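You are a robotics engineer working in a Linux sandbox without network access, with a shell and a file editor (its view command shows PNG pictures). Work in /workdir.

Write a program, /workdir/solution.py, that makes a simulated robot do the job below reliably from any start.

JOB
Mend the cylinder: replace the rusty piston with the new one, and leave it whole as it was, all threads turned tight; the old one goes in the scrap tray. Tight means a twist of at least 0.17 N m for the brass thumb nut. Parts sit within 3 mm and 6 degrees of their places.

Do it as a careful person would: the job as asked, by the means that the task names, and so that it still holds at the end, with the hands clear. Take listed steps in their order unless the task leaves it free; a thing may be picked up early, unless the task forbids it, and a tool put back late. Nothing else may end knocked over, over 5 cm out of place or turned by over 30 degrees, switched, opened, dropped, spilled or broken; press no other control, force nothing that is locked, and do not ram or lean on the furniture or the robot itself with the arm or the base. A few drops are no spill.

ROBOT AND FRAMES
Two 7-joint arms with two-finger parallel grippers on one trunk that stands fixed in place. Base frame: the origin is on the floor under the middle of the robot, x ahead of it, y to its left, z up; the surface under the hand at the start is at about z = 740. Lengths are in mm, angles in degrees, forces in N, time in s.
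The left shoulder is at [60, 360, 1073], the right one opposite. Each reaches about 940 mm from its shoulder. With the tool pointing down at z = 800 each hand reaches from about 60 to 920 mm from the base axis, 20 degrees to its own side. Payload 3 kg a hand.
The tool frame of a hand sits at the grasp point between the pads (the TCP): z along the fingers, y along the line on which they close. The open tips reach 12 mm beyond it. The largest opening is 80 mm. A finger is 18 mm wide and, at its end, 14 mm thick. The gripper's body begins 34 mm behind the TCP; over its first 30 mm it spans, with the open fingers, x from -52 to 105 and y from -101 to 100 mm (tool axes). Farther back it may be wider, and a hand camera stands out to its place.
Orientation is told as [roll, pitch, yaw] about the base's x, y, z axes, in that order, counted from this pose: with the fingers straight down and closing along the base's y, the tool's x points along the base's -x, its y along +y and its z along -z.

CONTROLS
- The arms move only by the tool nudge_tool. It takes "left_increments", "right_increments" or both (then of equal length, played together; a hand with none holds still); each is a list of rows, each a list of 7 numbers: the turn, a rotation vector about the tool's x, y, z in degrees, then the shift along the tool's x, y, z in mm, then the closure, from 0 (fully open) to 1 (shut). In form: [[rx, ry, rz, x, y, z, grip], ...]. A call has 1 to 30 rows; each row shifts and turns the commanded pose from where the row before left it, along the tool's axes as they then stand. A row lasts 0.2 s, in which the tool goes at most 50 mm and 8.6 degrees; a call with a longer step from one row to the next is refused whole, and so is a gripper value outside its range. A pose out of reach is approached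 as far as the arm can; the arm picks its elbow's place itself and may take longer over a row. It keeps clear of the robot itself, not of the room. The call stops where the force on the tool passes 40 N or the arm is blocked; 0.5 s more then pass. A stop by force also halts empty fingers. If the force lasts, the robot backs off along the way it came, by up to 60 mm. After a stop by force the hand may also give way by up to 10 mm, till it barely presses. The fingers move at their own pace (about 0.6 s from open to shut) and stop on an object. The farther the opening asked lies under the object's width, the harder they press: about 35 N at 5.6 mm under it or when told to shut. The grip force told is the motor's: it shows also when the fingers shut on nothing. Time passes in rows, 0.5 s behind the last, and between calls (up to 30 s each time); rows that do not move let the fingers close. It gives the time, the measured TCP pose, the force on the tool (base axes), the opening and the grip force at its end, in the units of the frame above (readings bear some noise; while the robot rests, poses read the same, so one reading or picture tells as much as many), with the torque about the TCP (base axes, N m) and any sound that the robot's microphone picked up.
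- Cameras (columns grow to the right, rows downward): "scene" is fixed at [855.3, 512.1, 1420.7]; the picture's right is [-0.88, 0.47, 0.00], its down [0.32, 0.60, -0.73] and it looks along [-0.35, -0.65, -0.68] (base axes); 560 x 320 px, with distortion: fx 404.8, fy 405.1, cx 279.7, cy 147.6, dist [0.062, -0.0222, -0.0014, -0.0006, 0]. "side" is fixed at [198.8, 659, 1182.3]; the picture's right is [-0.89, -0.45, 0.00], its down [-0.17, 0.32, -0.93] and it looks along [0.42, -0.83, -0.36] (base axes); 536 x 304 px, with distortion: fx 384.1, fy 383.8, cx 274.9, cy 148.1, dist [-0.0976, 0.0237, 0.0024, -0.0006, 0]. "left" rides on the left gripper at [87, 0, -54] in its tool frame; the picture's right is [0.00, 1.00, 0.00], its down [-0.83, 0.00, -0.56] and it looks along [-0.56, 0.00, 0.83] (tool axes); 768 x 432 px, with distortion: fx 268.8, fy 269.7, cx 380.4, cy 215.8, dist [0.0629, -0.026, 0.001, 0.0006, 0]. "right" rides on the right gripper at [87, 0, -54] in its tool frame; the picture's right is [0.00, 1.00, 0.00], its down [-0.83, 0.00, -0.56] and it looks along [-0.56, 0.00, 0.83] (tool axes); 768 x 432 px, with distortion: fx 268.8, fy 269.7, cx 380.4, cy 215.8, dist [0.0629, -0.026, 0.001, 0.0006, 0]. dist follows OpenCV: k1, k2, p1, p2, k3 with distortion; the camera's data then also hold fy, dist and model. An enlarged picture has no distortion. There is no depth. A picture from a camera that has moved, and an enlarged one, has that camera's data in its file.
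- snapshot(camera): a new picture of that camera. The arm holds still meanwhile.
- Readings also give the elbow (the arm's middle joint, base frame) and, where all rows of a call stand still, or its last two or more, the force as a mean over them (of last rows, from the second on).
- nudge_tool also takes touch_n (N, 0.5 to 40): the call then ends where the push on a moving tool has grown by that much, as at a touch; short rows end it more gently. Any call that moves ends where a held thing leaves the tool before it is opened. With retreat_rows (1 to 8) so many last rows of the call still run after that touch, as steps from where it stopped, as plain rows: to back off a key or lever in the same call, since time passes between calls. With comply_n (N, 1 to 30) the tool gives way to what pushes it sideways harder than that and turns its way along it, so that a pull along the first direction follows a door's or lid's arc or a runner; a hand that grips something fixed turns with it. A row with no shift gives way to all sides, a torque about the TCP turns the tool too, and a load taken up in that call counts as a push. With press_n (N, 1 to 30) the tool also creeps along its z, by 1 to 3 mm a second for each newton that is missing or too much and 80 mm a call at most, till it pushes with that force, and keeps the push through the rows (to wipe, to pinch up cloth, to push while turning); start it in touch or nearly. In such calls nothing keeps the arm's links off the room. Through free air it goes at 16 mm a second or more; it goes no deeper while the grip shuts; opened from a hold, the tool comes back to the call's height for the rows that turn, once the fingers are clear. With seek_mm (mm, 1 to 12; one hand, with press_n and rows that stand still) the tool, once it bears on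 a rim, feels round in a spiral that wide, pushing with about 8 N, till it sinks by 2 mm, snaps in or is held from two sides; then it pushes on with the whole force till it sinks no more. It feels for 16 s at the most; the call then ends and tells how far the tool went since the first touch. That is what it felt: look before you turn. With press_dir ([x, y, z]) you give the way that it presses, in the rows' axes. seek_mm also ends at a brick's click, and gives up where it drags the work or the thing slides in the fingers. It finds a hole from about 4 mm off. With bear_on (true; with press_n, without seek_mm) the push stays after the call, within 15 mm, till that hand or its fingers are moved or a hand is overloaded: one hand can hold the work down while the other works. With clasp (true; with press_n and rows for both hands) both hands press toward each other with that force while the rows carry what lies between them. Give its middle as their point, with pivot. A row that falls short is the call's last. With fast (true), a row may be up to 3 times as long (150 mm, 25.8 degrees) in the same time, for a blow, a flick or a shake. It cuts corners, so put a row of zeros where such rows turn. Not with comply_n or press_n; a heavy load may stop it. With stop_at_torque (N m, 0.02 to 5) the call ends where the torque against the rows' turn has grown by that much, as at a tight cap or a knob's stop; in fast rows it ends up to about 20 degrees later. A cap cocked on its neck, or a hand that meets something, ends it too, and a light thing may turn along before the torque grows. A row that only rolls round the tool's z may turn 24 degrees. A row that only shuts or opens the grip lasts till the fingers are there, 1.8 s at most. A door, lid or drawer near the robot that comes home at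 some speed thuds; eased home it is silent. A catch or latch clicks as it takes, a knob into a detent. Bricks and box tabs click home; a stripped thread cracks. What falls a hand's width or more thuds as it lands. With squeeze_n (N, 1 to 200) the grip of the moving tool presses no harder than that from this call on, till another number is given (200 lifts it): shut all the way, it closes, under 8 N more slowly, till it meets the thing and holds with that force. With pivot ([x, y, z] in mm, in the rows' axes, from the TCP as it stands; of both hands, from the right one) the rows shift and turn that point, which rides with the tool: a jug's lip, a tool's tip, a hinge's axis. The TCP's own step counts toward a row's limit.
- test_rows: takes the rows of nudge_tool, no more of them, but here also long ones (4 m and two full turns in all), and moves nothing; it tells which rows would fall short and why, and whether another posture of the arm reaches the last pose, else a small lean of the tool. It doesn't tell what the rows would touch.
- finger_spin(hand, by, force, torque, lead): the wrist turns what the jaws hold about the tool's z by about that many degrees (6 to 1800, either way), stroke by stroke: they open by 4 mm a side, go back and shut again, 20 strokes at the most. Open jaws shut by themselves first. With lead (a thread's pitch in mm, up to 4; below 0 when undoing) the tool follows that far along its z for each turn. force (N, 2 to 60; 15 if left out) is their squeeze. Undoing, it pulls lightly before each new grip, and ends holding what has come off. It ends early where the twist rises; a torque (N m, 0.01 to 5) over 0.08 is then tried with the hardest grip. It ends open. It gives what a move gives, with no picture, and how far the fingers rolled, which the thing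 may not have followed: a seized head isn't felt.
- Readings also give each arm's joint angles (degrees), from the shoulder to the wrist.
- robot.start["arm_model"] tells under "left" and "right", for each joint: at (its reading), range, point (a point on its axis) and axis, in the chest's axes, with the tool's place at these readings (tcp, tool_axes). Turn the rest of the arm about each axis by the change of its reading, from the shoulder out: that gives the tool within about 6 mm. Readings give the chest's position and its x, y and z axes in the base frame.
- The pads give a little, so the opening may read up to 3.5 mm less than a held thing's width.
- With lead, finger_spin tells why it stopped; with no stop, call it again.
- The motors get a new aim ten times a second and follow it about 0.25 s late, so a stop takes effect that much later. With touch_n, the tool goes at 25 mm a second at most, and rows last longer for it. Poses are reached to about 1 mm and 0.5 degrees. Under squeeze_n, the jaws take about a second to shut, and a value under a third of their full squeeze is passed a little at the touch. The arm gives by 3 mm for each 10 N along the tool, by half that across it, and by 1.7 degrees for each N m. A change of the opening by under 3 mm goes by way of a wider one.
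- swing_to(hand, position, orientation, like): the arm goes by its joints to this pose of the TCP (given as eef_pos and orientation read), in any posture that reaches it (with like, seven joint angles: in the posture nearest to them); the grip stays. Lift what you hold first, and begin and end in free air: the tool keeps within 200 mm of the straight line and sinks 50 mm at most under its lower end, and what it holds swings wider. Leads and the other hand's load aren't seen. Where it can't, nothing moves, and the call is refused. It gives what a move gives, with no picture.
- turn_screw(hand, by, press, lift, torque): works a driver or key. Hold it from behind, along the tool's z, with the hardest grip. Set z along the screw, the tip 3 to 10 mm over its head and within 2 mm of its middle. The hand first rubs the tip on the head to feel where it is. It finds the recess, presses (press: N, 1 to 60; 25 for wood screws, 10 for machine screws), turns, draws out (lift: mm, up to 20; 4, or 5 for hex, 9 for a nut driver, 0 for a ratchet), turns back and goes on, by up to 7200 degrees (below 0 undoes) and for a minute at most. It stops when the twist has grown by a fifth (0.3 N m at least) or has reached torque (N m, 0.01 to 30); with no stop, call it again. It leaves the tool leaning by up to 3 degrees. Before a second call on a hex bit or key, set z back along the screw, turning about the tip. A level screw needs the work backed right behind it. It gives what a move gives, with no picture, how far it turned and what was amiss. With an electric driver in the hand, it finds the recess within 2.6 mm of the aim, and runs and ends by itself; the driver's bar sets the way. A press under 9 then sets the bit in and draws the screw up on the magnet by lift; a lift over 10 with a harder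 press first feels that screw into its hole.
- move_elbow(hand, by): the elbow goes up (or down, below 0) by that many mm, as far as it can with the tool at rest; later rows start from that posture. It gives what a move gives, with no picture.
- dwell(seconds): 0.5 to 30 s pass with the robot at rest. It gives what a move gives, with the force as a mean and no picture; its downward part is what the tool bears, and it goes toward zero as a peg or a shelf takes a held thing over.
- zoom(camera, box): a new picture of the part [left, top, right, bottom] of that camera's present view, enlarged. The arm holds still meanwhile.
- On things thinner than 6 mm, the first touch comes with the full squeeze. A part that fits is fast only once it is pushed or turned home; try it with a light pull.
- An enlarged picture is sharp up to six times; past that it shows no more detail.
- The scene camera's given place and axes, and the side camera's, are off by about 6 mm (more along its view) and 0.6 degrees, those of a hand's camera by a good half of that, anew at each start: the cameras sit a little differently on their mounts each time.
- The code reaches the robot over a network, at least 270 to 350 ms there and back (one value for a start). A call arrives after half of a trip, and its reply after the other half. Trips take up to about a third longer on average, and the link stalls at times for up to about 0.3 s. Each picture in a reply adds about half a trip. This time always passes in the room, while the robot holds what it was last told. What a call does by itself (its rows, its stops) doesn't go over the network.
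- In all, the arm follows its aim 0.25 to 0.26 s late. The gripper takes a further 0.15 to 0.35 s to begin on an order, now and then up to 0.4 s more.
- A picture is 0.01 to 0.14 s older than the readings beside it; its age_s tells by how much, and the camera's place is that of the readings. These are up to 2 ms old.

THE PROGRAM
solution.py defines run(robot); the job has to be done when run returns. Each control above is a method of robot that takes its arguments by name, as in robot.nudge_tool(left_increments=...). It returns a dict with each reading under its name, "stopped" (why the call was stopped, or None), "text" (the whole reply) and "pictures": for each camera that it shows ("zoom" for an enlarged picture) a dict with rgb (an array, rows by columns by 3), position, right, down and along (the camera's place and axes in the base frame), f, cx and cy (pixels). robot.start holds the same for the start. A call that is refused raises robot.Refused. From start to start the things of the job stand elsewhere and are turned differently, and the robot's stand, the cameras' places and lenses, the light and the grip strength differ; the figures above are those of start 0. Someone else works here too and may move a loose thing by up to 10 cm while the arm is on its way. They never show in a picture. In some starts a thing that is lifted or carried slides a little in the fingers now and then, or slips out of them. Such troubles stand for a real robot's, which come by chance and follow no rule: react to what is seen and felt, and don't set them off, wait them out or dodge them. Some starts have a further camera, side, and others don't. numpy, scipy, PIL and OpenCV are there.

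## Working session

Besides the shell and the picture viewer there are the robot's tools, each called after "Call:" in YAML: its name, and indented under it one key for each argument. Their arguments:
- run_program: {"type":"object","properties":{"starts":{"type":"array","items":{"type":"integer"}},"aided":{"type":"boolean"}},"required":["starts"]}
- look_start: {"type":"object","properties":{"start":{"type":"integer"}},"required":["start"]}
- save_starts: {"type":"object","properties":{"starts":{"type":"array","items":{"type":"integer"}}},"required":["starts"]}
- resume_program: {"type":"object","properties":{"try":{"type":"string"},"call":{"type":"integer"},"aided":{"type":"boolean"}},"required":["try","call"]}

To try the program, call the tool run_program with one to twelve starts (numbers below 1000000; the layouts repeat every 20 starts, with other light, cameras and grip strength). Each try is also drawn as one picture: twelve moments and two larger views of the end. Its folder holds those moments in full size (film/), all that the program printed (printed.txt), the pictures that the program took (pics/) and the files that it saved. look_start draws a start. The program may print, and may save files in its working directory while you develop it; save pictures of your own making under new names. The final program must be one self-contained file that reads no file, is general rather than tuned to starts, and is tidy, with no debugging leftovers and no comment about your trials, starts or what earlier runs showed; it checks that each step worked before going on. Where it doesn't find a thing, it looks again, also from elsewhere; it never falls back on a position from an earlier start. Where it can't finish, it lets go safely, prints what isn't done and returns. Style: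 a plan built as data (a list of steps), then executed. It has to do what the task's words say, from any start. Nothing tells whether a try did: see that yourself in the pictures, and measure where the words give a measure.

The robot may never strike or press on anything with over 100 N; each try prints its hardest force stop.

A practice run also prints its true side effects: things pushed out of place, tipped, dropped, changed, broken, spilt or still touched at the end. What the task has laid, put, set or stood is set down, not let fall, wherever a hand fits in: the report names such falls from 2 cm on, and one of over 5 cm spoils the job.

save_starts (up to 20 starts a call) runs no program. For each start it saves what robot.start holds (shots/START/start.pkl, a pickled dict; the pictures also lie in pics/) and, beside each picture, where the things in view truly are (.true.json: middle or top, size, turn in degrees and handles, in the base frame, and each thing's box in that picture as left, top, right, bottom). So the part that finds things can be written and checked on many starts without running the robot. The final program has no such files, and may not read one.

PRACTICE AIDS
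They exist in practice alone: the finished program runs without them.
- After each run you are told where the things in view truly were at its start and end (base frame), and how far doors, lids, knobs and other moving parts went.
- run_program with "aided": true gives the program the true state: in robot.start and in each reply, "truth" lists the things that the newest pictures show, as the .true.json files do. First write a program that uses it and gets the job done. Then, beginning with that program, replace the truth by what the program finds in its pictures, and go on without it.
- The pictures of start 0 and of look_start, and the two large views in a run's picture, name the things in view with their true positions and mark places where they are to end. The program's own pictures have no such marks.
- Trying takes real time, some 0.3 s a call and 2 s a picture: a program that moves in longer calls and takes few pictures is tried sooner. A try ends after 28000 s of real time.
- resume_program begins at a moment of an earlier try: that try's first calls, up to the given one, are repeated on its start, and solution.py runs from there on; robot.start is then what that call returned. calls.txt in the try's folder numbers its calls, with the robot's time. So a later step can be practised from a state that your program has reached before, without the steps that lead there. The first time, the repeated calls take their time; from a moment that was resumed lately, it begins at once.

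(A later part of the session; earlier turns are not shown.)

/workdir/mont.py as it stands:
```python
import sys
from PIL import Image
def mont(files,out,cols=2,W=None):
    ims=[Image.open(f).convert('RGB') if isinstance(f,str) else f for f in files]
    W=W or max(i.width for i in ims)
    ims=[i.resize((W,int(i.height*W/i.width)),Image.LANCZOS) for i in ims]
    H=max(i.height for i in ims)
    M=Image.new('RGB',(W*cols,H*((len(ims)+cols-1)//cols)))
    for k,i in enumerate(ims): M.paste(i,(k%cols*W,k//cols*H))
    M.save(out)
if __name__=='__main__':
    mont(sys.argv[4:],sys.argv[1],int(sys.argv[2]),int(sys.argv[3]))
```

```bash
cd /workdir; cat src/p5.py; cat dev/harness.py build.py
```

```text
# ---------------------------------------------------------------- the work

HOVER = 55.0                # over a thing, for a last look at it
OVERVIEW_HEIGHT = 1010.0
LOOKOUTS = ((420, 0, 1100), (420, 260, 1080), (420, -260, 1080), (560, 120, 1030), (560, -140, 1030), (300, 0, 1100))
CALIBRATION_VIEWS = ((0, 1000, 0), (0, 940, 110), (-65, 915, 0), (65, 915, 0), (0, 940, -110))  # turn, height, aside
TURNING_SQUEEZE, FULL_SQUEEZE = 25.0, 200.0
SNUG_TWIST, TIGHT_TWIST = 0.15, 0.25
MOST_STROKES = 16


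class Job:
    """The skills. Each starts from whatever state things are in, so it can be tried again."""

    def __init__(self, robot):
        self.arms = {name: Arm(robot, name) for name in ("left", "right")}
        self.arm = None     # the one at work; the other rests out of its way
        self.bench = Bench()

    # ---- getting about

    def use(self, arm):
        for other in self.arms.values():
            if other is not arm and apart(other.pose, other.rest) > 20:
                other.move(raised(other.pose, max(0, OVERVIEW_HEIGHT - other.pose[2, 3])), other.rest)
        self.arm = arm

    def nearest_arm(self, pose):
        """The arm at work if it reaches a place with ease, else the nearer one."""
        tool = tool_pose(pose[:3, 3], 0)
        if self.arm and self.arm.overreach(tool) < -30:
            return self.arm
        return min(self.arms.values(), key=lambda arm: arm.overreach(tool))

    def free_height(self, pose):
        arm = self.arm
        load = arm.pose[2, 3] - apply(arm.pose @ arm.grip, [(0, 0, 0)])[0, 2] if arm.held else 0.0
        return self.bench.free_height(pose, load)

    def travel(self, target):
        """Go up, across over everything, and down to a pose."""
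        ends = (self.arm.pose, target)
        height = max(map(self.free_height, ends))
        self.arm.move(*[raised(pose, height - pose[2, 3]) for pose in ends if pose[2, 3] < height - 2], target)

    def viewpoint(self, point, turn, height, aside=0.0):
        """A tool pose from which the camera looks at a point, or the nearest one in reach."""
        arm = self.arm
        tool = tool_pose((0, 0, height), arm.heading(frame(point)) + turn)
        camera = tool @ arm.mount
        aim = camera[:3, 3] + camera[:3, 2] * (point[2] - camera[2, 3]) / camera[2, 2]
        tool[:2, 3] = (point - aim + aside * tool[:3, 1])[:2]
        tool[2, 3] = max(height, self.free_height(tool))
        while arm.overreach(tool) > 0:
            tool[:2, 3] += 0.01 * (arm.shoulder - tool[:3, 3])[:2]
        return tool

    # ---- looking

    def look_round(self, wanted):
        """Look from one place after another until the cylinder and these things have been seen."""
        missing = set(wanted)
        for position in LOOKOUTS:
            tool = tool_pose(position, 0)
            if not (self.arm and self.arm.held):
                self.use(self.nearest_arm(tool))
            self.arm.rise(OVERVIEW_HEIGHT)
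            self.arm.move(tool)
            try:
                missing -= set(self.bench.take_in(self.arm.look(), self.arm.held))
            except Setback:
                continue
            if not missing and self.bench.cylinder is not None:
                return
        raise Setback("cannot find " + (", ".join(f"the {thing.name}" for thing in missing) or "the cylinder"))

    def overview(self):
        """Look over the whole mat; gives the loose things in sight."""
        self.travel(self.viewpoint(self.bench.cylinder[:3, 3], 0, OVERVIEW_HEIGHT))
        return self.bench.take_in(self.arm.look(), self.arm.held)

    def locate(self, thing):
        """From just over a thing's place, make sure that it is there and measure it."""
        bench, kind = self.bench, thing.kind
        before = bench.pose_of(thing)
        if thing.fitted:
            return self.locate_cylinder()
        outline = slab(*COVER_PLATE[:2], COVER_PLATE[2:]) if kind is COVER else kind.hull
        view = self.arm.look(apply(before, outline), 18.0)
        patch = view.patch_of(kind, before, 12.0)
        pose, miss = fit_outline(kind, [(view, patch)], before, (20, 20, 0, 0, 0, 0)) if patch else (None, np.inf)
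        if miss < 0.7 and kind is COVER:
            plate = fit_plate(view, COVER_PLATE, pose)
            pose = None if plate is None else upright(pose[:3, 3], yaw_of(plate))
        if miss >= 0.7 or pose is None:
            thing.sure = False
            raise Setback(f"the {thing.name} is not as it was last seen")
        thing.pose = pose

    def locate_cylinder(self):
        bench, before = self.bench, self.bench.cylinder
        view = self.arm.look(apply(before, slab(*BASE_PLATE[:2], BASE_PLATE[2:])), 14.0)
        if not bench.note_cylinder(view, 1.0) or apart(before, bench.cylinder) > 10:
            self.overview()
            raise Setback("the cylinder is not where it was last seen")

    def examine(self, thing):
        """Measure from three sides how a loose thing stands or lies."""
        kind, seen = thing.kind, []
        self.use(self.nearest_arm(thing.pose))
        middle = apply(thing.pose, kind.middle)
        for turn in (-40, 0, 40):
            self.travel(self.viewpoint(middle, turn, 915))
            view = self.arm.look(middle + slab(25, 25, (-25, 25)), 25.0)
            patch = view.patch_of(kind, upright(middle - kind.middle), 45.0)
            seen += [(view, patch)] * (patch is not None)
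        if len(seen) < 2:
            raise Setback(f"the {thing.name} cannot be made out")
        guess = upright(crossing(seen) - kind.middle, yaw_of(thing.pose))
        pose, miss = fit_outline(kind, seen, guess, (20, 20, 20, 0, 0, 0))
        if miss > 0.6:
            pose, miss = fit_tumbled(kind, seen, guess)
        if miss > 1.5:
            raise Setback(f"the {thing.name} cannot be made out")
        if tilt_of(pose) < 5 and abs(pose[2, 3] - MAT_LEVEL) < 2.5:
            pose = upright((*pose[:2, 3], MAT_LEVEL), yaw_of(pose))
        thing.pose, thing.sure = pose, True

    def see_grip(self):
        """The held thing's pose in the tool's frame, as the camera makes it out."""
        arm, kind = self.arm, self.arm.held.kind
        view = arm.look(apply(arm.pose @ arm.grip_seen, kind.hull), 16.0)
        tool = view.given @ inverse(arm.mount)
        patch = view.patch_of(kind, tool @ arm.grip_seen, 30.0)
        if patch is None:
            view = arm.look()
            patch = view.patch_of(kind, tool @ arm.grip_seen, 90.0)
        if patch is None:
            raise Setback(f"the {arm.held.name} does not show in the fingers")
        for spread in ((0.5, 0.5, 2, 0, 1.5, 0), (3, 0.5, 10, 0, 20, 0)):
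            pose, miss = fit_outline(kind, [(view, patch)], tool @ arm.grip_seen, spread, pivot=inverse(arm.grip_seen)[:3, 3])
            if miss < 0.4:
                break
        return inverse(tool) @ pose

    def check_grip(self):
        """Allow for it if the held thing has slid in the fingers."""
        arm = self.arm
        if arm.held.kind is RUSTY_PISTON:
            return
        seen = self.see_grip()
        slide = inverse(arm.grip_seen) @ seen
        shift, turn = np.linalg.norm(slide[:3, 3]), np.linalg.norm(turn_of(slide))
        before, now = (apply(inverse(arm.mount) @ grip, arm.held.kind.middle) for grip in (arm.grip_seen, seen))
        if np.linalg.norm(np.cross(before, now)) / np.linalg.norm(now) < 0.7 and turn < 3:
            return
        print("SLIDE", slide[:3, 3], turn_of(slide))
        arm.grip, arm.grip_seen = arm.grip @ slide, seen
        if shift > 8 or turn > 8:
            raise Setback(f"the {arm.held.name} slid in the fingers")

    # ---- choosing hand, grip and place

    def goals(self, thing, place):
        bench = self.bench
        if place == "cylinder":
            return [bench.cylinder @ thing.seat]
        if place == "tray":
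            return [raised(bench.tray.pose, TRAY_FLOOR)]
        return bench.parking(thing, self.arms.values())

    def best_tool(self, arm, thing, grip, poses, place, wound=False):
        """The cost of the best tool pose that holds a thing at one of these poses, and that tool pose."""
        obstacles = self.bench.obstacles(thing, place == "cylinder")
        any_yaw = thing.kind.is_round or place == "mat"
        best = (np.inf, None)
        for rank, pose in enumerate(poses):
            plain = pose @ inverse(grip)
            easy = arm.middle_yaw(plain) + ROLL_STROKE / 2 if wound else arm.heading(plain)
            for turn in (easy - yaw_of(plain) + np.arange(-180, 180, 20) if any_yaw else [0]):
                tool = pose @ frame(turn=(0, 0, turn)) @ inverse(grip)
                yaw = nearest_angle(yaw_of(tool), arm.middle_yaw(tool))
                cost = 0.05 * rank + abs(yaw - easy) / 120
                if cost >= best[0] or abs(yaw - arm.middle_yaw(tool)) > ROLL_STROKE / 2 + 6:
                    continue
                if max(arm.overreach(tool), arm.overreach(raised(tool, 2 * HOVER))) > 0:
                    continue
                room = self.bench.clearance(tool, thing.kind.opening, obstacles)
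                if room > 3:
                    best = min(best, (cost + max(0, 25 - room) / 10, tool), key=lambda option: option[0])
        return best

    def best_grip(self, thing, place):
        """The arm, grip and tool pose with which a thing is best taken to a place; None if no hand can."""
        kind, options = thing.kind, []
        goals = self.goals(thing, place)
        for arm, lean, yaw in product(self.arms.values(), kind.leans, (0,) if kind.is_round else (0, 180)):
            grip = inverse(tool_pose((0, 0, kind.grip_height), yaw, lean))
            taking, tool = self.best_tool(arm, thing, grip, [self.bench.pose_of(thing)],
                                          "cylinder" if thing.fitted else "as it lies")
            if tool is not None:
                cost = taking + self.best_tool(arm, thing, grip, goals, place)[0] + abs(lean) / 12
                options.append((cost + 1.0 * (arm is not self.arm) + max(0, arm.overreach(tool) + 50) / 40,
                                arm, grip, tool))
        cost, *choice = min(options, key=lambda option: option[0], default=(np.inf,))
        return choice if np.isfinite(cost) else None

    # ---- handling

    def reach_for(self, thing, arm, tool):
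        """Bring the open jaws round a thing."""
        self.use(arm)
        before = self.bench.pose_of(thing)
        if abs(arm.opening - thing.kind.opening) > 1.5:
            arm.set_jaws(thing.kind.opening)
        self.travel(raised(tool, HOVER))
        self.locate(thing)
        arm.approach(self.bench.pose_of(thing) @ inverse(before) @ tool)

    def take(self, thing, place):
        """Get a thing into a hand that can bring it to a place."""
        if self.arm.held is thing:
            return
        if thing not in self.overview() and not thing.fitted:
            self.look_round([thing])
        if not thing.fitted and not thing.sure:
            self.examine(thing)
        if not thing.fitted and tilt_of(thing.pose) > 8:
            self.stand_up(thing)
        choice = self.best_grip(thing, place)
        if choice is None and place != "mat":
            self.take(thing, "mat")
            self.set_down("mat")
            choice = self.best_grip(thing, place)
        if choice is None:
            raise Setback(f"no hand can bring the {thing.name} to the {place}")
        arm, grip, tool = choice
        self.reach_for(thing, arm, tool)
        if thing.fitted and thing.kind is NUT:
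            self.unscrew(thing)
        else:
            arm.set_jaws(0, squeeze_n=FULL_SQUEEZE)
            self.check_width(thing)
            grip = self.centred(grip, thing)
        thing.pose = arm.pose @ grip
        arm.held, arm.grip, arm.grip_seen = thing, grip, grip
        if thing.kind is not RUSTY_PISTON:
            arm.grip_seen = self.see_grip()
        self.lift_out(thing)

    def centred(self, grip, thing):
        """A planned grip, corrected for where the hand really was; the pads centre the thing between them."""
        grip = grip.copy()
        grip[[0, 2], 3] = (inverse(self.arm.pose) @ self.bench.pose_of(thing))[[0, 2], 3]
        return grip

    def check_width(self, thing):
        if abs(self.arm.opening - thing.kind.width) > 2.5:
            thing.sure = False
            raise Setback(f"the fingers missed the {thing.name}")

    def lift_out(self, thing):
        arm = self.arm
        clear = thing.entry + 6 - thing.backed_off if thing.fitted else 6.0
        thing.fitted, thing.backed_off = False, 0.0
        if arm.creep(raised(arm.pose, clear), 9.0, 3.0):
            arm.play([arm.row()])
            thing.fitted = clear > 6
            self.release()
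            raise Setback(f"the {thing.name} does not come away")

    def release(self):
        arm = self.arm
        thing, arm.held = arm.held, None
        thing.pose = arm.pose @ arm.grip
        arm.set_jaws(thing.kind.opening)

    def carry(self, place, height):
        """Bring the held thing over a place; gives the pose that it is to have there."""
        arm, thing = self.arm, self.arm.held
        _, tool = self.best_tool(arm, thing, arm.grip, self.goals(thing, place), place,
                                 wound=thing.kind is NUT and place == "cylinder")
        if tool is None:
            raise Setback(f"the {arm.name} hand cannot bring the {thing.name} to the {place}")
        self.travel(raised(tool, height - (tool @ arm.grip)[2, 3]))
        return tool @ arm.grip

    def set_down(self, place):
        """Stand the held thing on the mat or in the tray."""
        arm, thing, bench = self.arm, self.arm.held, self.bench
        goal = self.carry(place, MAT_LEVEL + HOVER)
        if place == "tray" and not (bench.note_thing(arm.look(), bench.tray) and bench.in_tray(goal, 40)):
            self.overview()
            raise Setback("the tray is not where it was last seen")
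        self.check_grip()
        tool = goal @ inverse(arm.grip)
        touched = arm.creep(raised(tool, 6), 4.0, 4.0) or arm.creep(raised(tool, -8), 3.0, 1.5)
        if not touched or arm.pose[2, 3] - tool[2, 3] > (22 if place == "tray" else 5):
            raise Setback(f"the {thing.name} did not touch down where it should")
        self.release()
        thing.pose, thing.sure = upright((*thing.pose[:2, 3], goal[2, 3]), yaw_of(thing.pose)), True
        arm.rise(arm.pose[2, 3] + HOVER)

    def insert(self):
        """Lower the held thing into its place on the cylinder; a nut comes to rest on the start of its thread."""
        arm, thing, bench = self.arm, self.arm.held, self.bench
        seat = inverse(bench.cylinder) @ self.carry("cylinder", MAT_LEVEL + ROD_TOP + 18)
        self.locate_cylinder()
        self.check_grip()
        rest = THREAD_LENGTH if thing.kind is NUT else 0.0
        tool = bench.cylinder @ seat @ inverse(arm.grip)
        arm.approach(raised(tool, thing.entry + 4))
        for attempt in range(3):
< truncated lines 314-381 >
...(view, patch)], before, (0.2, 0.2, 10, 0, 0, 0))
        nut.backed_off += pose[2, 3] - before[2, 3]

    def reach_for_fitted(self, nut):
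        arm = self.nearest_arm(self.bench.pose_of(nut))
        top = frame(apply(self.bench.pose_of(nut), (0, 0, NUT.grip_height)))
        self.reach_for(nut, arm, tool_pose(top[:3, 3], arm.heading(top)))

    def stand_up(self, thing):
        raise Setback(f"the {thing.name} has fallen over")

    # ---- the steps

    def survey(self):
        self.look_round([self.bench.tray, self.bench.things["new piston"]])

    def calibrate(self):
        """Find how the hand cameras really sit, and the cylinder's exact place, from views of the two nuts."""
        bench, seen, miss = self.bench, [], np.inf
        for arm in sorted(self.arms.values(), key=lambda arm: arm is not self.arm):
            self.use(arm)
            for turn, height, aside in CALIBRATION_VIEWS:
                self.travel(self.viewpoint(apply(bench.cylinder, (0, 0, NUT_SEAT + 10)), turn, height, aside))
                view = arm.look(np.concatenate([apply(bench.pose_of(nut), NUT.hull) for nut in bench.nuts]), 20.0)
                patches = [(view.patch_of(NUT, bench.pose_of(nut), 18.0), nut) for nut in bench.nuts]
                seen += [(arm.name, view, patch, nut) for patch, nut in patches if patch]
                if len(seen) >= 2:
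                    corrections, bench.cylinder, miss = fit_cameras(seen, bench.cylinder)
                    for name, correction in corrections.items():
                        self.arms[name].correction = correction
        if len(seen) < 12 or miss > 0.35:
            for arm in self.arms.values():
                arm.correction = np.eye(4)
            self.overview()
            raise Setback("the views of the nuts do not agree")

    def set_aside(self, name):
        thing = self.bench.things[name]
        self.take(thing, "mat")
        self.set_down("mat")
        self.locate(thing)

    def scrap(self, name):
        bench, thing = self.bench, self.bench.things[name]
        self.take(thing, "tray")
        self.set_down("tray")
        if self.arm.look(apply(thing.pose, thing.kind.hull), 30.0).patch_of(thing.kind, thing.pose, 20.0) is None:
            thing.sure = False
            raise Setback(f"the {name} does not show in the tray")

    def fit(self, name):
        thing = self.bench.things[name]
        self.take(thing, "cylinder")
        self.insert()
        self.arm.set_jaws(thing.kind.opening)
        self.arm.rise(self.free_height(self.arm.pose))

    def screw_on(self, name):
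        nut = self.bench.things[name]
        gripped = not nut.fitted
        if gripped:
            self.take(nut, "cylinder")
            self.insert()
        else:
            self.reach_for_fitted(nut)
        self.pace = 24.0
        self.screw_down(nut, nut.backed_off - 0.4, gripped)
        self.let_go_of(nut)
        expected = nut.backed_off
        self.measure_height(nut)
        if nut.backed_off > 1.8:
            raise Setback(f"the {name} stopped short of the cover")
        nut.backed_off = expected

    def tighten(self, name):
        nut = self.bench.things[name]
        self.reach_for_fitted(nut)
        arm = self.arm
        self.pace = 6.0
        if not self.screw_down(nut, 2.0):
            raise Setback(f"the {name} is not tight yet")
        if arm.roll_room(1) < 40:
            self.wind_up(nut, 1)
        arm.set_jaws(0, squeeze_n=FULL_SQUEEZE)
        self.check_width(nut)
        before = arm.yaw()
        stopped = arm.play(arm.roll_rows(40, 1.5), stop_at_torque=TIGHT_TWIST)
        print("     TURNED", before - arm.yaw())
        self.let_go_of(nut)
        self.measure_height(nut)
        nut.backed_off = 0.0
        if not stopped:
            raise Setback(f"the {name} is not tight yet")

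    def stand_clear(self):
        self.use(None)

    def recover(self):
        """After a setback: open fingers that hold nothing loose, and get up out of the way."""
        arm = self.arm
        if arm is None or self.bench.mat is None:
            return
        if not arm.held and arm.closure > 0.99:
            arm.set_jaws(min(80.0, arm.opening + 9))
        arm.rise(self.free_height(arm.pose))

    def give_up(self):
        """Put down whatever is held and take the hands away."""
        for action in (self.recover, lambda: self.arm and self.arm.held and self.set_down("mat"), self.stand_clear):
            try:
                action()
            except Exception as trouble:
                print(f"While stopping: {trouble}")


@dataclass(frozen=True)
class Step:
    words: str
    skill: callable
    subjects: tuple = ()


PLAN = [
    Step("find the cylinder, the new piston and the tray", Job.survey),
    Step("calibrate the hand cameras", Job.calibrate),
    Step("take off the first nut", Job.set_aside, ("first nut",)),
    Step("take off the second nut", Job.set_aside, ("second nut",)),
    Step("take off the cover", Job.set_aside, ("cover",)),
    Step("put the rusty piston in the tray", Job.scrap, ("rusty piston",)),
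    Step("fit the new piston", Job.fit, ("new piston",)),
    Step("fit the cover", Job.fit, ("cover",)),
    Step("screw on the first nut", Job.screw_on, ("first nut",)),
    Step("screw on the second nut", Job.screw_on, ("second nut",)),
    Step("tighten the first nut", Job.tighten, ("first nut",)),
    Step("tighten the second nut", Job.tighten, ("second nut",)),
    Step("take the hands away", Job.stand_clear),
]
ATTEMPTS = 6


def carry_out(job, step, refused):
    """Try a step until it works; gives whether it did."""
    for attempt in range(ATTEMPTS):
        try:
            if attempt:
                job.recover()
            step.skill(job, *step.subjects)
            return True
        except (Setback, refused) as setback:
            print(f"Setback while trying to {step.words}: {setback}.")
    return False


def run(robot):
    job = Job(robot)
    for index, step in enumerate(PLAN):
        if not carry_out(job, step, robot.Refused):
            job.give_up()
            print("Not done: " + "; ".join(later.words for later in PLAN[index:]) + ".")
            return
    print("The cylinder is mended.")


# ================================================================ development harness (not part of the final program)
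import pickle as _pk, base64 as _b64, zlib as _zl, traceback as _tb
np.set_printoptions(precision=2, suppress=True, linewidth=200)
_OPT = {}


def _p(pose):
    return "None" if pose is None else f"{pose[:3, 3]} yaw {yaw_of(pose):.2f} tilt {min(tilt_of(pose), 999):.1f}"


class _Spy:
    def __init__(self, robot, count):
        self._r, self.count, self.start, self.Refused = robot, count, robot.start, robot.Refused
        self.truth, self.pics = {}, []

    def __getattr__(self, name):
        def call(**k):
            self.count += 1
            d = getattr(self._r, name)(**k)
            hand = next((h for h in ("left", "right") if f"{h}_increments" in k), None)
            if hand:
                o = {a: b for a, b in k.items() if "incr" not in a}
                g = lambda key: d.get(f"{hand}_{key}")
                print(f"  #{self.count} t{d['time']} {hand[0]} n{len(k[hand + '_increments'])} {o or ''} p{g('eef_pos')} o{g('orientation')} "
                      f"F{g('mean force') or g('ft_force')} Tz{g('wrist_torque')[2]} op{g('opening')} j7 {g('joint angles')[6]}"
                      + (f" STOP {d['stopped'].replace('the force on the tool changed by as much as was asked', 'TOUCH').split('; the commanded')[0][:260]}" if d["stopped"] else ""))
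                if "seek_mm" in k or _OPT.get("text"):
                    print("     TEXT", d["text"][:500].replace("\n", " | "))
            else:
                print(f"  #{self.count} {name} {k}")
                for pic in d.get("pictures", {}).values():
                    self.pics.append((self.count, k.get("camera"), pic))
            for t in d.get("truth") or []:
                if "centre" in t:
                    key = (t["name"], tuple(t["centre"]), t["tilt"], t["yaw"])
                    if not hand and key not in self.truth:
                        self.truth[key] = 1
                        print("     TRUTH", *key)
            return d
        return call


def _dump(job):
    b = job.bench
    return dict(arm=job.arm and job.arm.name,
                arms={n: {**{k: v for k, v in a.__dict__.items() if k not in ("robot", "lens", "held")},
                          "lens": a.lens.__dict__, "held": a.held and a.held.name} for n, a in job.arms.items()},
                things={n: {k: v for k, v in t.__dict__.items() if k in ("fitted", "backed_off", "pose", "sure")} for n, t in b.things.items()},
                bench={k: v for k, v in b.__dict__.items() if k not in ("things", "nuts", "tray")})


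def _load(state, robot):
    job = Job.__new__(Job)
    job.bench, job.arms = Bench(), {}
    job.bench.__dict__.update(state["bench"])
    for n, t in state["things"].items():
        job.bench.things[n].__dict__.update(t)
    for n, d in state["arms"].items():
        a = job.arms[n] = Arm.__new__(Arm)
        a.__dict__.update(d)
        a.lens = Lens.__new__(Lens)
        a.lens.__dict__.update(d["lens"])
        a.robot, a.held = robot, d["held"] and job.bench.things[d["held"]]
    job.arm = state["arm"] and job.arms[state["arm"]]
    return job


def _trace(owner, name, show):
    inner = owner[name] if isinstance(owner, dict) else getattr(owner, name)

    def outer(*a, **k):
        r = inner(*a, **k)
        print(f"     {name}:", show(r, *a))
        return r
    owner.__setitem__(name, outer) if isinstance(owner, dict) else setattr(owner, name, outer)


_trace(globals(), "fit_cameras", lambda r, seen, c: f"n{len(seen)} " + " ".join(f"{k} {v[:3, 3]} {turn_of(v)}" for k, v in r[0].items()) + f" cyl {_p(r[1])} miss {r[2]:.2f}")
_trace(globals(), "fit_plate", lambda r, v, pl, g, *a: f"{pl[0]} {_p(r)}" + ("" if r is None else f" d {r[:2, 3] - g[:2, 3]} {yaw_of(r) - yaw_of(g):.2f}"))
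_trace(globals(), "fit_outline", lambda r, kind, seen, g, *a: f"{kind.colour} n{len(seen)} {_p(r[0])} miss {r[1]:.2f} d {r[0][:3, 3] - g[:3, 3]}")
_trace(Job, "see_grip", lambda r, job: f"{r[:3, 3]} vs grip {job.arm.grip[:3, 3]} turn {turn_of(inverse(job.arm.grip) @ r)}")
_trace(Job, "best_grip", lambda r, job, t, pl: r and f"{t.name} -> {pl}: {r[0].name} {_p(r[2])}")
_trace(Job, "carry", lambda r, job, *a: _p(r))


def run(robot):
    first, count = 0, 0
    if "state" in _OPT:
        first, count, state = _pk.loads(_zl.decompress(_b64.b64decode(_OPT["state"])))
    spy = _Spy(robot, count)
    job = _load(state, spy) if "state" in _OPT else Job(spy)
    try:
        if "before" in _OPT:
            _OPT["before"](job)
        for index, step in list(enumerate(PLAN))[first:_OPT.get("until")]:
            if index in _OPT.get("skip", ()):
                continue
            print(f"STEP {index} at call {spy.count}: {step.words}")
            _pk.dump((index, spy.count, _dump(job)), open(f"state_{index}.pkl", "wb"))
            if not carry_out(job, step, robot.Refused):
                job.give_up()
                print("Not done from", step.words)
                return
        _pk.dump((index + 1, spy.count, _dump(job)), open(f"state_{index + 1}.pkl", "wb"))
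        if "after" in _OPT:
            _OPT["after"](job)
        print("FINISHED at call", spy.count)
    except Exception:
        print(_tb.format_exc())
    finally:
        _pk.dump(spy.pics, open("pics.pkl", "wb"))
"""python3 build.py [final] [from=RUN:STEP] [until=N] [extra=dev/x.py] [skip=1,2]"""
import sys,glob,pickle,base64,zlib
a=dict((x.split('=')+[1])[:2] for x in sys.argv[1:])
s=''.join(open(f).read() for f in sorted(glob.glob('src/p*.py')))
if 'final' not in a:
    s+=open('dev/harness.py').read()
    if 'from' in a:
        r,i=a['from'].split(':'); f=glob.glob(f'runs/{r}*/state_{i}.pkl')[0]; raw=open(f,'rb').read()
        s+=f'_OPT["state"]={base64.b64encode(zlib.compress(raw))!r}\n'; print(f,'call',pickle.loads(raw)[1])
    if 'until' in a: s+=f'_OPT["until"]={a["until"]}\n'
    if 'skip' in a: s+=f'_OPT["skip"]=[{a["skip"]}]\n'
    if 'extra' in a: s+=open(a['extra']).read()
compile(s,'solution.py','exec'); open('solution.py','w').write(s); print(len(s.splitlines()),'lines')
```

```bash
cd /workdir; sed -n 300,385p src/p5.py; ls runs; ls runs/011*; nproc; free -g; cat pv.py truth.py
```

```text
        self.release()
        thing.pose, thing.sure = upright((*thing.pose[:2, 3], goal[2, 3]), yaw_of(thing.pose)), True
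        arm.rise(arm.pose[2, 3] + HOVER)

    def insert(self):
        """Lower the held thing into its place on the cylinder; a nut comes to rest on the start of its thread."""
        arm, thing, bench = self.arm, self.arm.held, self.bench
        seat = inverse(bench.cylinder) @ self.carry("cylinder", MAT_LEVEL + ROD_TOP + 18)
        self.locate_cylinder()
        self.check_grip()
        rest = THREAD_LENGTH if thing.kind is NUT else 0.0
        tool = bench.cylinder @ seat @ inverse(arm.grip)
        arm.approach(raised(tool, thing.entry + 4))
        for attempt in range(3):
            if attempt:
                arm.play([arm.row()] * 3, press_n=8.0, seek_mm=4.0, press_dir=list(-arm.pose[2, :3]))
            else:
                arm.creep(raised(arm.pose, tool[2, 3] + rest - 4 - arm.pose[2, 3]), 5.0, 1.5)
            if arm.pose[2, 3] < tool[2, 3] + rest + 2.5:
                break
        else:
            arm.rise(tool[2, 3] + thing.entry + 10)
            raise Setback(f"the {thing.name} does not go into its place")
        thing.fitted, thing.backed_off, arm.held = True, rest, None

    # ---- turning a nut

    def wind_up(self, nut, way, sink=0.0):
        """Open the jaws, roll back for a new stroke and centre on the nut."""
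        arm = self.arm
        arm.play([arm.row(shift=(0, 0, sink))] + arm.jaw_rows(NUT.opening)
                 + arm.roll_rows(-way * arm.roll_room(-way)))
        arm.approach(tool_pose(apply(self.bench.pose_of(nut), (0, 0, NUT.grip_height)), yaw_of(arm.pose)))

    def unscrew(self, nut):
        """Turn a nut back, stroke by stroke, until a light pull shows that it is free."""
        arm = self.arm
        for stroke in range(MOST_STROKES):
            self.wind_up(nut, -1, 2.0 if stroke else 0.0)
            angle = arm.roll_room(-1)
            arm.play(arm.jaw_rows(0) + arm.roll_rows(-angle) + [arm.row(shift=(0, 0, -2.8))] + [arm.row()] * 3,
                     squeeze_n=TURNING_SQUEEZE)
            self.check_width(nut)
            nut.backed_off = min(THREAD_LENGTH, nut.backed_off + THREAD_PITCH * angle / 360)
            if arm.force[2] > -2:
                arm.play([arm.row(shift=(0, 0, -1.5))] + [arm.row()] * 3)
                if arm.force[2] > -2:
                    return
        raise Setback(f"the {nut.name} does not come off")

    def screw_down(self, nut, travel, gripped=False):
        """Turn a nut down, stroke by stroke, by this many mm or until it is snug; gives whether it is snug."""
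        arm, left = self.arm, 360 * travel / THREAD_PITCH
        while left > 5:
            if not gripped:
                self.wind_up(nut, 1)
            angle, gripped = min(left, arm.roll_room(1)), False
            before = arm.yaw()
            stopped = arm.play(arm.jaw_rows(0) + [arm.row(shift=(0, 0, angle / 360))] + arm.roll_rows(angle, self.pace),
                               squeeze_n=TURNING_SQUEEZE, stop_at_torque=SNUG_TWIST)
            self.check_width(nut)
            angle = before - arm.yaw()
            print("     TURNED", angle)
            left -= angle
            nut.backed_off -= THREAD_PITCH * angle / 360
            if stopped:
                return True
        return False

    def let_go_of(self, nut):
        self.arm.set_jaws(NUT.opening)
        self.arm.rise(self.arm.pose[2, 3] + HOVER)

    def measure_height(self, nut):
        """Measure from over a nut how far up its thread it is."""
        before = self.bench.pose_of(nut)
        view = self.arm.look(apply(before, NUT.hull), 14.0)
        patch = view.patch_of(NUT, before, 10.0)
        if patch is None:
            nut.fitted, nut.pose, nut.sure = False, before, False
            raise Setback(f"the {nut.name} is not on its stud")
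        pose, _ = fit_outline(NUT, [(view, patch)], before, (0.2, 0.2, 10, 0, 0, 0))
        nut.backed_off += pose[2, 3] - before[2, 3]

    def reach_for_fitted(self, nut):
        arm = self.nearest_arm(self.bench.pose_of(nut))
002_start0
003_start0
004_start0
005_start0
006_start0
007_start0
008_start0
009_start0
010_start0
010_start21
010_start22
010_start23
011_start24
011_start25
011_start26
011_start27
011_start28
011_start29
011_start30
011_start31
011_start32
011_start33
011_start34
011_start36
runs/011_start24:
calls.txt
film
film.png
pics
pics.pkl
printed.txt
solution.py
state_0.pkl
state_1.pkl
state_10.pkl
state_11.pkl
state_12.pkl
state_13.pkl
state_2.pkl
state_3.pkl
state_4.pkl
state_5.pkl
state_6.pkl
state_7.pkl
state_8.pkl
state_9.pkl

runs/011_start25:
calls.txt
film
film.png
pics
pics.pkl
printed.txt
solution.py
state_0.pkl
state_1.pkl
state_2.pkl
state_3.pkl

runs/011_start26:
calls.txt
film
film.png
pics
pics.pkl
printed.txt
solution.py
state_0.pkl
state_1.pkl
state_2.pkl
state_3.pkl
state_4.pkl
state_5.pkl
state_6.pkl
state_7.pkl
state_8.pkl
state_9.pkl

runs/011_start27:
calls.txt
film
film.png
pics
pics.pkl
printed.txt
solution.py
state_0.pkl
state_1.pkl
state_10.pkl
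state_2.pkl
state_3.pkl
state_4.pkl
state_5.pkl
state_6.pkl
state_7.pkl
state_8.pkl
state_9.pkl

runs/011_start28:
calls.txt
film
film.png
pics
pics.pkl
printed.txt
solution.py
state_0.pkl
state_1.pkl
state_10.pkl
state_11.pkl
state_12.pkl
state_13.pkl
state_2.pkl
state_3.pkl
state_4.pkl
state_5.pkl
state_6.pkl
state_7.pkl
state_8.pkl
state_9.pkl

runs/011_start29:
calls.txt
film
film.png
pics
pics.pkl
printed.txt
solution.py
state_0.pkl
state_1.pkl
state_10.pkl
state_11.pkl
state_12.pkl
state_13.pkl
state_2.pkl
state_3.pkl
state_4.pkl
state_5.pkl
state_6.pkl
state_7.pkl
state_8.pkl
state_9.pkl

runs/011_start30:
calls.txt
film
film.png
pics
pics.pkl
printed.txt
solution.py
state_0.pkl
state_1.pkl
state_2.pkl
state_3.pkl
state_4.pkl
state_5.pkl
state_6.pkl
state_7.pkl
state_8.pkl
state_9.pkl

runs/011_start31:
calls.txt
film
film.png
pics
pics.pkl
printed.txt
solution.py
state_0.pkl
state_1.pkl
state_10.pkl
state_11.pkl
state_12.pkl
state_13.pkl
state_2.pkl
state_3.pkl
state_4.pkl
state_5.pkl
state_6.pkl
state_7.pkl
state_8.pkl
state_9.pkl

runs/011_start32:
calls.txt
film
film.png
pics
pics.pkl
printed.txt
solution.py
state_0.pkl
state_1.pkl
state_2.pkl
state_3.pkl
state_4.pkl

runs/011_start33:
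calls.txt
film
film.png
pics
pics.pkl
printed.txt
solution.py
state_0.pkl
state_1.pkl
state_10.pkl
state_11.pkl
state_12.pkl
state_13.pkl
state_2.pkl
state_3.pkl
state_4.pkl
state_5.pkl
state_6.pkl
state_7.pkl
state_8.pkl
state_9.pkl

runs/011_start34:
calls.txt
film
film.png
pics
pics.pkl
printed.txt
solution.py
state_0.pkl
state_1.pkl
state_10.pkl
state_11.pkl
state_12.pkl
state_13.pkl
state_2.pkl
state_3.pkl
state_4.pkl
state_5.pkl
state_6.pkl
state_7.pkl
state_8.pkl
state_9.pkl

runs/011_start36:
calls.txt
film
film.png
pics
pics.pkl
printed.txt
solution.py
state_0.pkl
state_1.pkl
state_10.pkl
state_11.pkl
state_12.pkl
state_13.pkl
state_2.pkl
state_3.pkl
state_4.pkl
state_5.pkl
state_6.pkl
state_7.pkl
state_8.pkl
state_9.pkl
2
               total        used        free      shared  buff/cache   available
Mem:               3           0           3           0           0           3
Swap:              0           0           0
import sys,pickle,glob
from mont import mont
from PIL import Image,ImageDraw
def pics(run): return {c:(cam,p) for c,cam,p in pickle.load(open(glob.glob(f'runs/{run}*/pics.pkl')[0],'rb'))}
def show(run,calls,out='my/t.png',cols=3,W=560):
    P=pics(run); ims=[]
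    for c in calls:
        im=Image.fromarray(P[c][1]['rgb']); s=W/max(im.size); im=im.resize((int(im.width*s),int(im.height*s)),Image.LANCZOS)
        b=Image.new('RGB',(W,int(W*.8))); im.thumbnail(b.size); b.paste(im); ImageDraw.Draw(b).text((4,4),str(c),fill=(255,255,0)); ims.append(b)
    mont(ims,out,cols,W)
if __name__=='__main__': show(sys.argv[1],[int(a) for a in sys.argv[2:]])
import json,glob,pickle
def truth(s):
    out={}
    for f in glob.glob(f'shots/{s}/pics/*.true.json'):
        for t in json.load(open(f))['things']:
            if 'centre' in t:
                out[(t['name'],tuple(t['centre']))]=t
    return list(out.values())
if __name__=='__main__':
  for s in range(20):
    d=pickle.load(open(f'shots/{s}/start.pkl','rb'))
    print('==',s,list(d['pictures']),d['left_eef_pos'],d['right_eef_pos'],d['chest position'],d['left_orientation'])
    for t in sorted(truth(s),key=lambda t:t['name']): print('   ',t['name'],t['centre'],t['size'],t['yaw'],t['foot_top_z'])
```

```bash
cd /workdir; tail -60 runs/011_start24/printed.txt | cut -c1-260; cat dev/e6.py; python3 truth.py | head -30
```

```text
  #320 t772.1 r n2  p[503.7, -84.0, 863.3] o[-0.3, 0.1, 25.0] F[3.3, -2.6, 0.0] Tz0.16 op23.7 j7 -18.8
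  #321 t773.4 r n2  p[503.5, -84.1, 863.3] o[-0.3, 0.1, 23.4] F[1.6, -2.7, -0.3] Tz0.18 op23.7 j7 -17.4
  #322 t774.6 r n2  p[503.3, -84.2, 863.3] o[-0.3, 0.1, 22.0] F[2.1, -2.5, -0.3] Tz0.2 op23.7 j7 -16.2
  #323 t775.8 r n2  p[503.2, -84.5, 863.3] o[-0.3, 0.1, 20.3] F[1.1, -3.3, 0.8] Tz0.09 op23.7 j7 -14.6
  #324 t777.0 r n2  p[503.0, -84.6, 863.3] o[-0.3, 0.1, 18.9] F[2.0, -3.1, 0.1] Tz0.17 op24.0 j7 -13.4
  #325 t778.3 r n2  p[503.1, -84.5, 863.3] o[-0.2, 0.0, 17.2] F[1.3, -1.3, 2.6] Tz0.16 op24.0 j7 -12.1
CURVE second nut 1 1.0:-0.24 2.2:-0.23 4.0:-0.23 5.2:-0.27 6.9:-0.16 8.5:-0.18 9.9:-0.20 11.6:-0.09 13.0:-0.17 14.7:-0.16
  #326 t780.0 r n1  p[503.0, -84.4, 862.2] o[-0.2, 0.0, 17.2] F[0.07, -0.59, 0.74] Tz0.0 op33.1 j7 -12.2
  #327 t781.5 r n3  p[503.5, -81.5, 918.4] o[-0.3, 0.0, 17.2] F[0.5, 1.0, 0.1] Tz0.02 op33.1 j7 -6.3
  #328 zoom {'camera': 'right', 'box': [328, 176, 432, 281]}
     TRUTH brass thumb nut (503.0, -84.0, 855.0) 0 23.0
     fit_outline: brass n1 [503.09 -83.9  848.05] yaw 79.57 tilt 0.0 miss 0.11 d [ 0.01 -0.07  0.05]
PROBE first nut -1
  #329 t783.6 r n3  p[486.3, -170.2, 917.8] o[0.3, -0.1, 23.8] F[0.4, -0.2, -0.3] Tz0.0 op33.1 j7 -12.6
  #330 zoom {'camera': 'right', 'box': [287, 47, 560, 291]}
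     fit_plate: 80.0 [ 494.86 -127.86  752.  ] yaw 79.42 tilt 0.0 d [-0.26 -0.76] -0.15
  #331 t787.2 r n11 {'touch_n': 6.0} p[488.5, -171.2, 862.6] o[-0.2, -0.1, 23.8] F[0.3, -0.5, 0.9] Tz0.0 op33.1 j7 -23.8
  #332 t788.5 r n1 {'touch_n': 6.0} p[487.6, -170.7, 863.2] o[0.1, 0.5, 24.3] F[0.2, 1.0, 0.3] Tz-0.06 op33.1 j7 -23.9
  #333 t790.0 r n1 {'squeeze_n': 200.0} p[487.4, -171.0, 863.2] o[0.0, 0.3, 24.3] F[0.35, -0.98, 0.31] Tz-0.05 op23.9 j7 -23.9
  #334 t791.2 r n2  p[487.4, -171.0, 863.2] o[0.0, 0.3, 25.3] F[-0.2, -0.3, 1.3] Tz-0.06 op23.5 j7 -24.8
  #335 t792.5 r n2  p[487.5, -170.9, 863.2] o[0.0, 0.3, 27.1] F[-0.1, 0.3, -0.6] Tz0.08 op23.4 j7 -26.4
  #336 t793.7 r n2  p[487.3, -171.0, 863.2] o[0.0, 0.2, 28.4] F[0.5, 1.7, 2.4] Tz-0.1 op23.4 j7 -27.5
  #337 t795.0 r n2  p[487.2, -171.1, 863.1] o[0.0, 0.3, 29.8] F[-0.3, 0.2, -0.2] Tz-0.08 op23.4 j7 -28.7
  #338 t796.2 r n2  p[487.3, -171.0, 863.1] o[0.0, 0.2, 31.2] F[-0.2, 0.6, -0.3] Tz-0.26 op23.4 j7 -29.9
  #339 t797.5 r n2  p[487.4, -170.9, 863.1] o[0.0, 0.2, 32.4] F[-1.1, 0.4, 3.9] Tz-0.29 op23.4 j7 -31.1
  #340 t798.7 r n2  p[487.6, -170.8, 863.1] o[0.0, 0.2, 34.1] F[-1.0, -0.3, 2.5] Tz-0.29 op23.4 j7 -32.6
  #341 t800.0 r n2  p[487.5, -170.8, 863.0] o[0.0, 0.0, 35.4] F[1.6, 2.6, 1.7] Tz-0.43 op23.4 j7 -33.7
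  #342 t801.2 r n2  p[487.4, -170.9, 863.0] o[0.0, 0.0, 37.1] F[-1.2, -0.6, 1.4] Tz-0.38 op23.5 j7 -35.2
  #343 t802.5 r n2  p[487.5, -170.8, 863.0] o[0.0, -0.1, 38.3] F[-0.9, -0.4, 3.8] Tz-0.29 op23.5 j7 -36.4
CURVE first nut -1 -1.0:0.06 -2.8:-0.08 -4.1:0.10 -5.5:0.08 -6.9:0.26 -8.1:0.29 -9.8:0.29 -11.1:0.43 -12.8:0.38 -14.0:0.29
  #344 t803.9 r n1  p[487.5, -170.7, 862.2] o[0.0, 0.2, 39.0] F[-0.52, 0.17, 1.18] Tz0.01 op32.6 j7 -37.1
  #345 t805.5 r n3  p[486.8, -171.6, 917.3] o[0.0, 0.2, 39.0] F[1.5, -1.2, -0.2] Tz-0.01 op32.6 j7 -21.2
  #346 zoom {'camera': 'right', 'box': [333, 181, 436, 285]}
     TRUTH brass thumb nut (487.0, -171.0, 855.0) 0 -42.0
     fit_outline: brass n1 [ 487.1  -170.34  847.85] yaw 79.57 tilt 0.0 miss 0.13 d [-0.05  0.03  0.04]
PROBE second nut -1
  #347 t808.3 r n3  p[503.0, -85.7, 918.4] o[0.1, 0.1, 32.1] F[0.6, -0.3, 0.1] Tz0.0 op32.6 j7 -19.1
  #348 zoom {'camera': 'right', 'box': [177, 0, 494, 257]}
     fit_plate: 80.0 [ 494.39 -127.54  752.  ] yaw 79.57 tilt 0.0 d [-0.72 -0.44] 0.00
  #349 t812.1 r n12 {'touch_n': 6.0} p[503.8, -81.9, 862.4] o[0.1, 0.1, 32.1] F[-0.3, 0.9, -0.4] Tz-0.01 op32.6 j7 -25.3
  #350 t813.9 r n1 {'touch_n': 6.0} p[503.1, -82.5, 863.5] o[-0.2, -0.4, 31.7] F[-0.9, 0.0, 0.5] Tz-0.02 op32.6 j7 -24.8
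  #351 t814.9 r n1 {'touch_n': 6.0} p[501.9, -83.6, 863.5] o[0.2, 0.3, 31.7] F[0.3, 0.6, -0.3] Tz-0.01 op32.6 j7 -24.9
  #352 t816.3 r n1 {'squeeze_n': 200.0} p[502.6, -84.6, 863.6] o[0.2, 0.2, 32.2] F[1.07, -1.28, -0.01] Tz0.02 op23.9 j7 -25.4
  #353 t817.6 r n2  p[502.5, -84.7, 863.6] o[0.1, 0.3, 33.4] F[-0.5, -4.4, 0.7] Tz0.03 op23.9 j7 -26.4
  #354 t818.8 r n2  p[502.7, -84.5, 863.6] o[0.1, 0.4, 34.8] F[-1.2, -2.0, 0.5] Tz-0.01 op23.8 j7 -27.6
  #355 t820.0 r n2  p[502.9, -84.4, 863.6] o[0.1, 0.4, 36.2] F[-1.7, -2.8, -0.1] Tz-0.1 op23.8 j7 -28.8
  #356 t821.3 r n2  p[503.0, -84.4, 863.6] o[0.1, 0.0, 37.5] F[0.5, -2.3, 1.9] Tz-0.17 op23.8 j7 -30.2
  #357 t822.5 r n2  p[503.1, -84.2, 863.6] o[0.1, 0.0, 39.2] F[-2.1, -1.8, 3.6] Tz-0.08 op23.8 j7 -31.9
  #358 t823.7 r n2  p[503.1, -84.2, 863.6] o[0.0, -0.1, 40.7] F[2.0, -0.3, 0.0] Tz-0.21 op23.8 j7 -33.2
  #359 t825.0 r n2  p[503.1, -84.2, 863.5] o[0.0, -0.1, 42.1] F[-0.5, -0.3, 0.4] Tz-0.11 op23.8 j7 -34.4
  #360 t826.3 r n2  p[503.1, -84.2, 863.5] o[0.0, -0.1, 43.5] F[-1.6, -0.7, 0.8] Tz-0.07 op23.8 j7 -35.7
  #361 t827.5 r n2  p[503.1, -84.2, 863.5] o[0.0, 0.2, 45.0] F[1.0, -1.7, 2.9] Tz-0.26 op23.8 j7 -36.8
  #362 t828.8 r n2  p[503.1, -84.2, 863.5] o[-0.1, 0.1, 46.5] F[-0.2, -2.9, 3.6] Tz-0.06 op23.8 j7 -38.1
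CURVE second nut -1 -1.2:-0.03 -2.6:0.01 -4.0:0.10 -5.3:0.17 -7.0:0.08 -8.5:0.21 -9.9:0.11 -11.3:0.07 -12.8:0.26 -14.3:0.06
  #363 t830.5 r n1  p[503.1, -84.1, 863.5] o[-0.1, 0.2, 46.7] F[0.14, -0.23, 0.03] Tz-0.01 op32.7 j7 -38.3
  #364 t831.9 r n3  p[504.0, -86.8, 917.9] o[-0.1, 0.1, 46.7] F[0.5, 0.6, 0.6] Tz0.02 op32.7 j7 -32.3
  #365 zoom {'camera': 'right', 'box': [338, 181, 440, 285]}
     TRUTH brass thumb nut (503.0, -84.0, 856.0) 0 30.0
     fit_outline: brass n1 [503.06 -83.83 847.97] yaw 79.57 tilt 0.0 miss 0.11 d [-0.02 -0.01 -0.08]
FINISHED at call 365


def _after(job):
    for way in (1, -1):
        for nut in job.bench.nuts:
            print("PROBE", nut.name, way)
            job.reach_for_fitted(nut)
            arm = job.arm
            arm.set_jaws(0, squeeze_n=FULL_SQUEEZE)
            y0, out = arm.yaw(), []
            for i in range(10):
                arm.play(arm.roll_rows(1.5 * way, 1.5) + [arm.row()])
                out.append(f"{y0 - arm.yaw():.1f}:{arm.twist:.2f}")
            print("CURVE", nut.name, way, *out)
            job.let_go_of(nut)
            job.measure_height(nut)


_OPT["after"] = _after
== 0 ['scene', 'right', 'left', 'side'] [478.5, 186.7, 1027.7] [501.8, -244.7, 1019.3] [-0.1, 0.0, 1073.0] [0.0, 0.0, 0.0]
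    brass thumb nut [525.0, 75.0, 855.0] [25.0, 25.0, 15.0] -100.0 [848.0, 863.0]
    brass thumb nut [510.0, -11.0, 855.0] [25.0, 25.0, 15.0] -100.0 [848.0, 863.0]
    cylinder cover [517.0, 32.0, 841.0] [116.0, 50.0, 26.0] -100.0 [828.0, 854.0]
    cylinder service board [555.0, 31.0, 746.0] [800.0, 320.0, 12.0] -87.0 [740.0, 752.0]
    demonstration cylinder [517.0, 32.0, 805.0] [160.0, 120.0, 107.0] -100.0 [752.0, 859.0]
    new piston [601.0, 180.0, 799.0] [39.0, 39.0, 94.0] 34.0 [752.0, 846.0]
    rusty piston [517.0, 32.0, 833.0] [39.0, 39.0, 94.0] -100.0 [786.0, 880.0]
    scrap tray [628.0, -216.0, 767.0] [160.0, 120.0, 30.0] -87.0 [752.0, 782.0]
== 1 ['scene', 'right', 'left', 'side'] [530.2, 163.9, 1060.8] [620.8, -222.9, 1043.3] [0.1, 0.1, 1073.0] [0.0, 0.0, 0.0]
    brass thumb nut [646.0, 49.0, 855.0] [25.0, 25.0, 15.0] -65.0 [848.0, 863.0]
    brass thumb nut [683.0, -30.0, 855.0] [25.0, 25.0, 15.0] -65.0 [848.0, 863.0]
    cylinder cover [665.0, 10.0, 841.0] [116.0, 50.0, 26.0] -65.0 [828.0, 854.0]
    cylinder service board [701.0, 9.0, 746.0] [800.0, 320.0, 12.0] -91.0 [740.0, 752.0]
    demonstration cylinder [665.0, 10.0, 805.0] [160.0, 120.0, 107.0] -65.0 [752.0, 859.0]
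    new piston [843.0, 146.0, 799.0] [39.0, 39.0, 94.0] -16.0 [752.0, 846.0]
    rusty piston [665.0, 10.0, 833.0] [39.0, 39.0, 94.0] -65.0 [786.0, 880.0]
    scrap tray [757.0, -242.0, 767.0] [160.0, 120.0, 30.0] -91.0 [752.0, 782.0]
== 2 ['scene', 'right', 'left', 'side'] [477.0, 191.3, 1113.2] [562.0, -272.2, 1122.7] [0.0, 0.0, 1072.9] [0.0, 0.0, 0.0]
    brass thumb nut [674.0, 37.0, 855.0] [25.0, 25.0, 15.0] -123.0 [848.0, 863.0]
    brass thumb nut [626.0, -37.0, 855.0] [25.0, 25.0, 15.0] -123.0 [848.0, 863.0]
    cylinder cover [650.0, 0.0, 841.0] [116.0, 50.0, 26.0] -123.0 [828.0, 854.0]
    cylinder service board [649.0, 14.0, 746.0] [800.0, 320.0, 12.0] -89.0 [740.0, 752.0]
    demonstration cylinder [650.0, 0.0, 805.0] [160.0, 120.0, 107.0] -123.0 [752.0, 859.0]
    new piston [678.0, 280.0, 799.0] [39.0, 39.0, 94.0] -33.0 [752.0, 846.0]
    rusty piston [650.0, 0.0, 833.0] [39.0, 39.0, 94.0] -123.0 [786.0, 880.0]
    scrap tray [713.0, -235.0, 767.0] [160.0, 120.0, 30.0] -89.0 [752.0, 782.0]
== 3 ['scene', 'right', 'left', 'side'] [560.4, 241.9, 1080.7] [571.5, -187.9, 1086.8] [0.1, 0.0, 1073.1] [0.0, 0.0, 0.0]
    brass thumb nut [487.0, 109.0, 855.0] [25.0, 25.0, 15.0] -89.0 [848.0, 863.0]
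    brass thumb nut [488.0, 21.0, 855.0] [25.0, 25.0, 15.0] -89.0 [848.0, 863.0]
```

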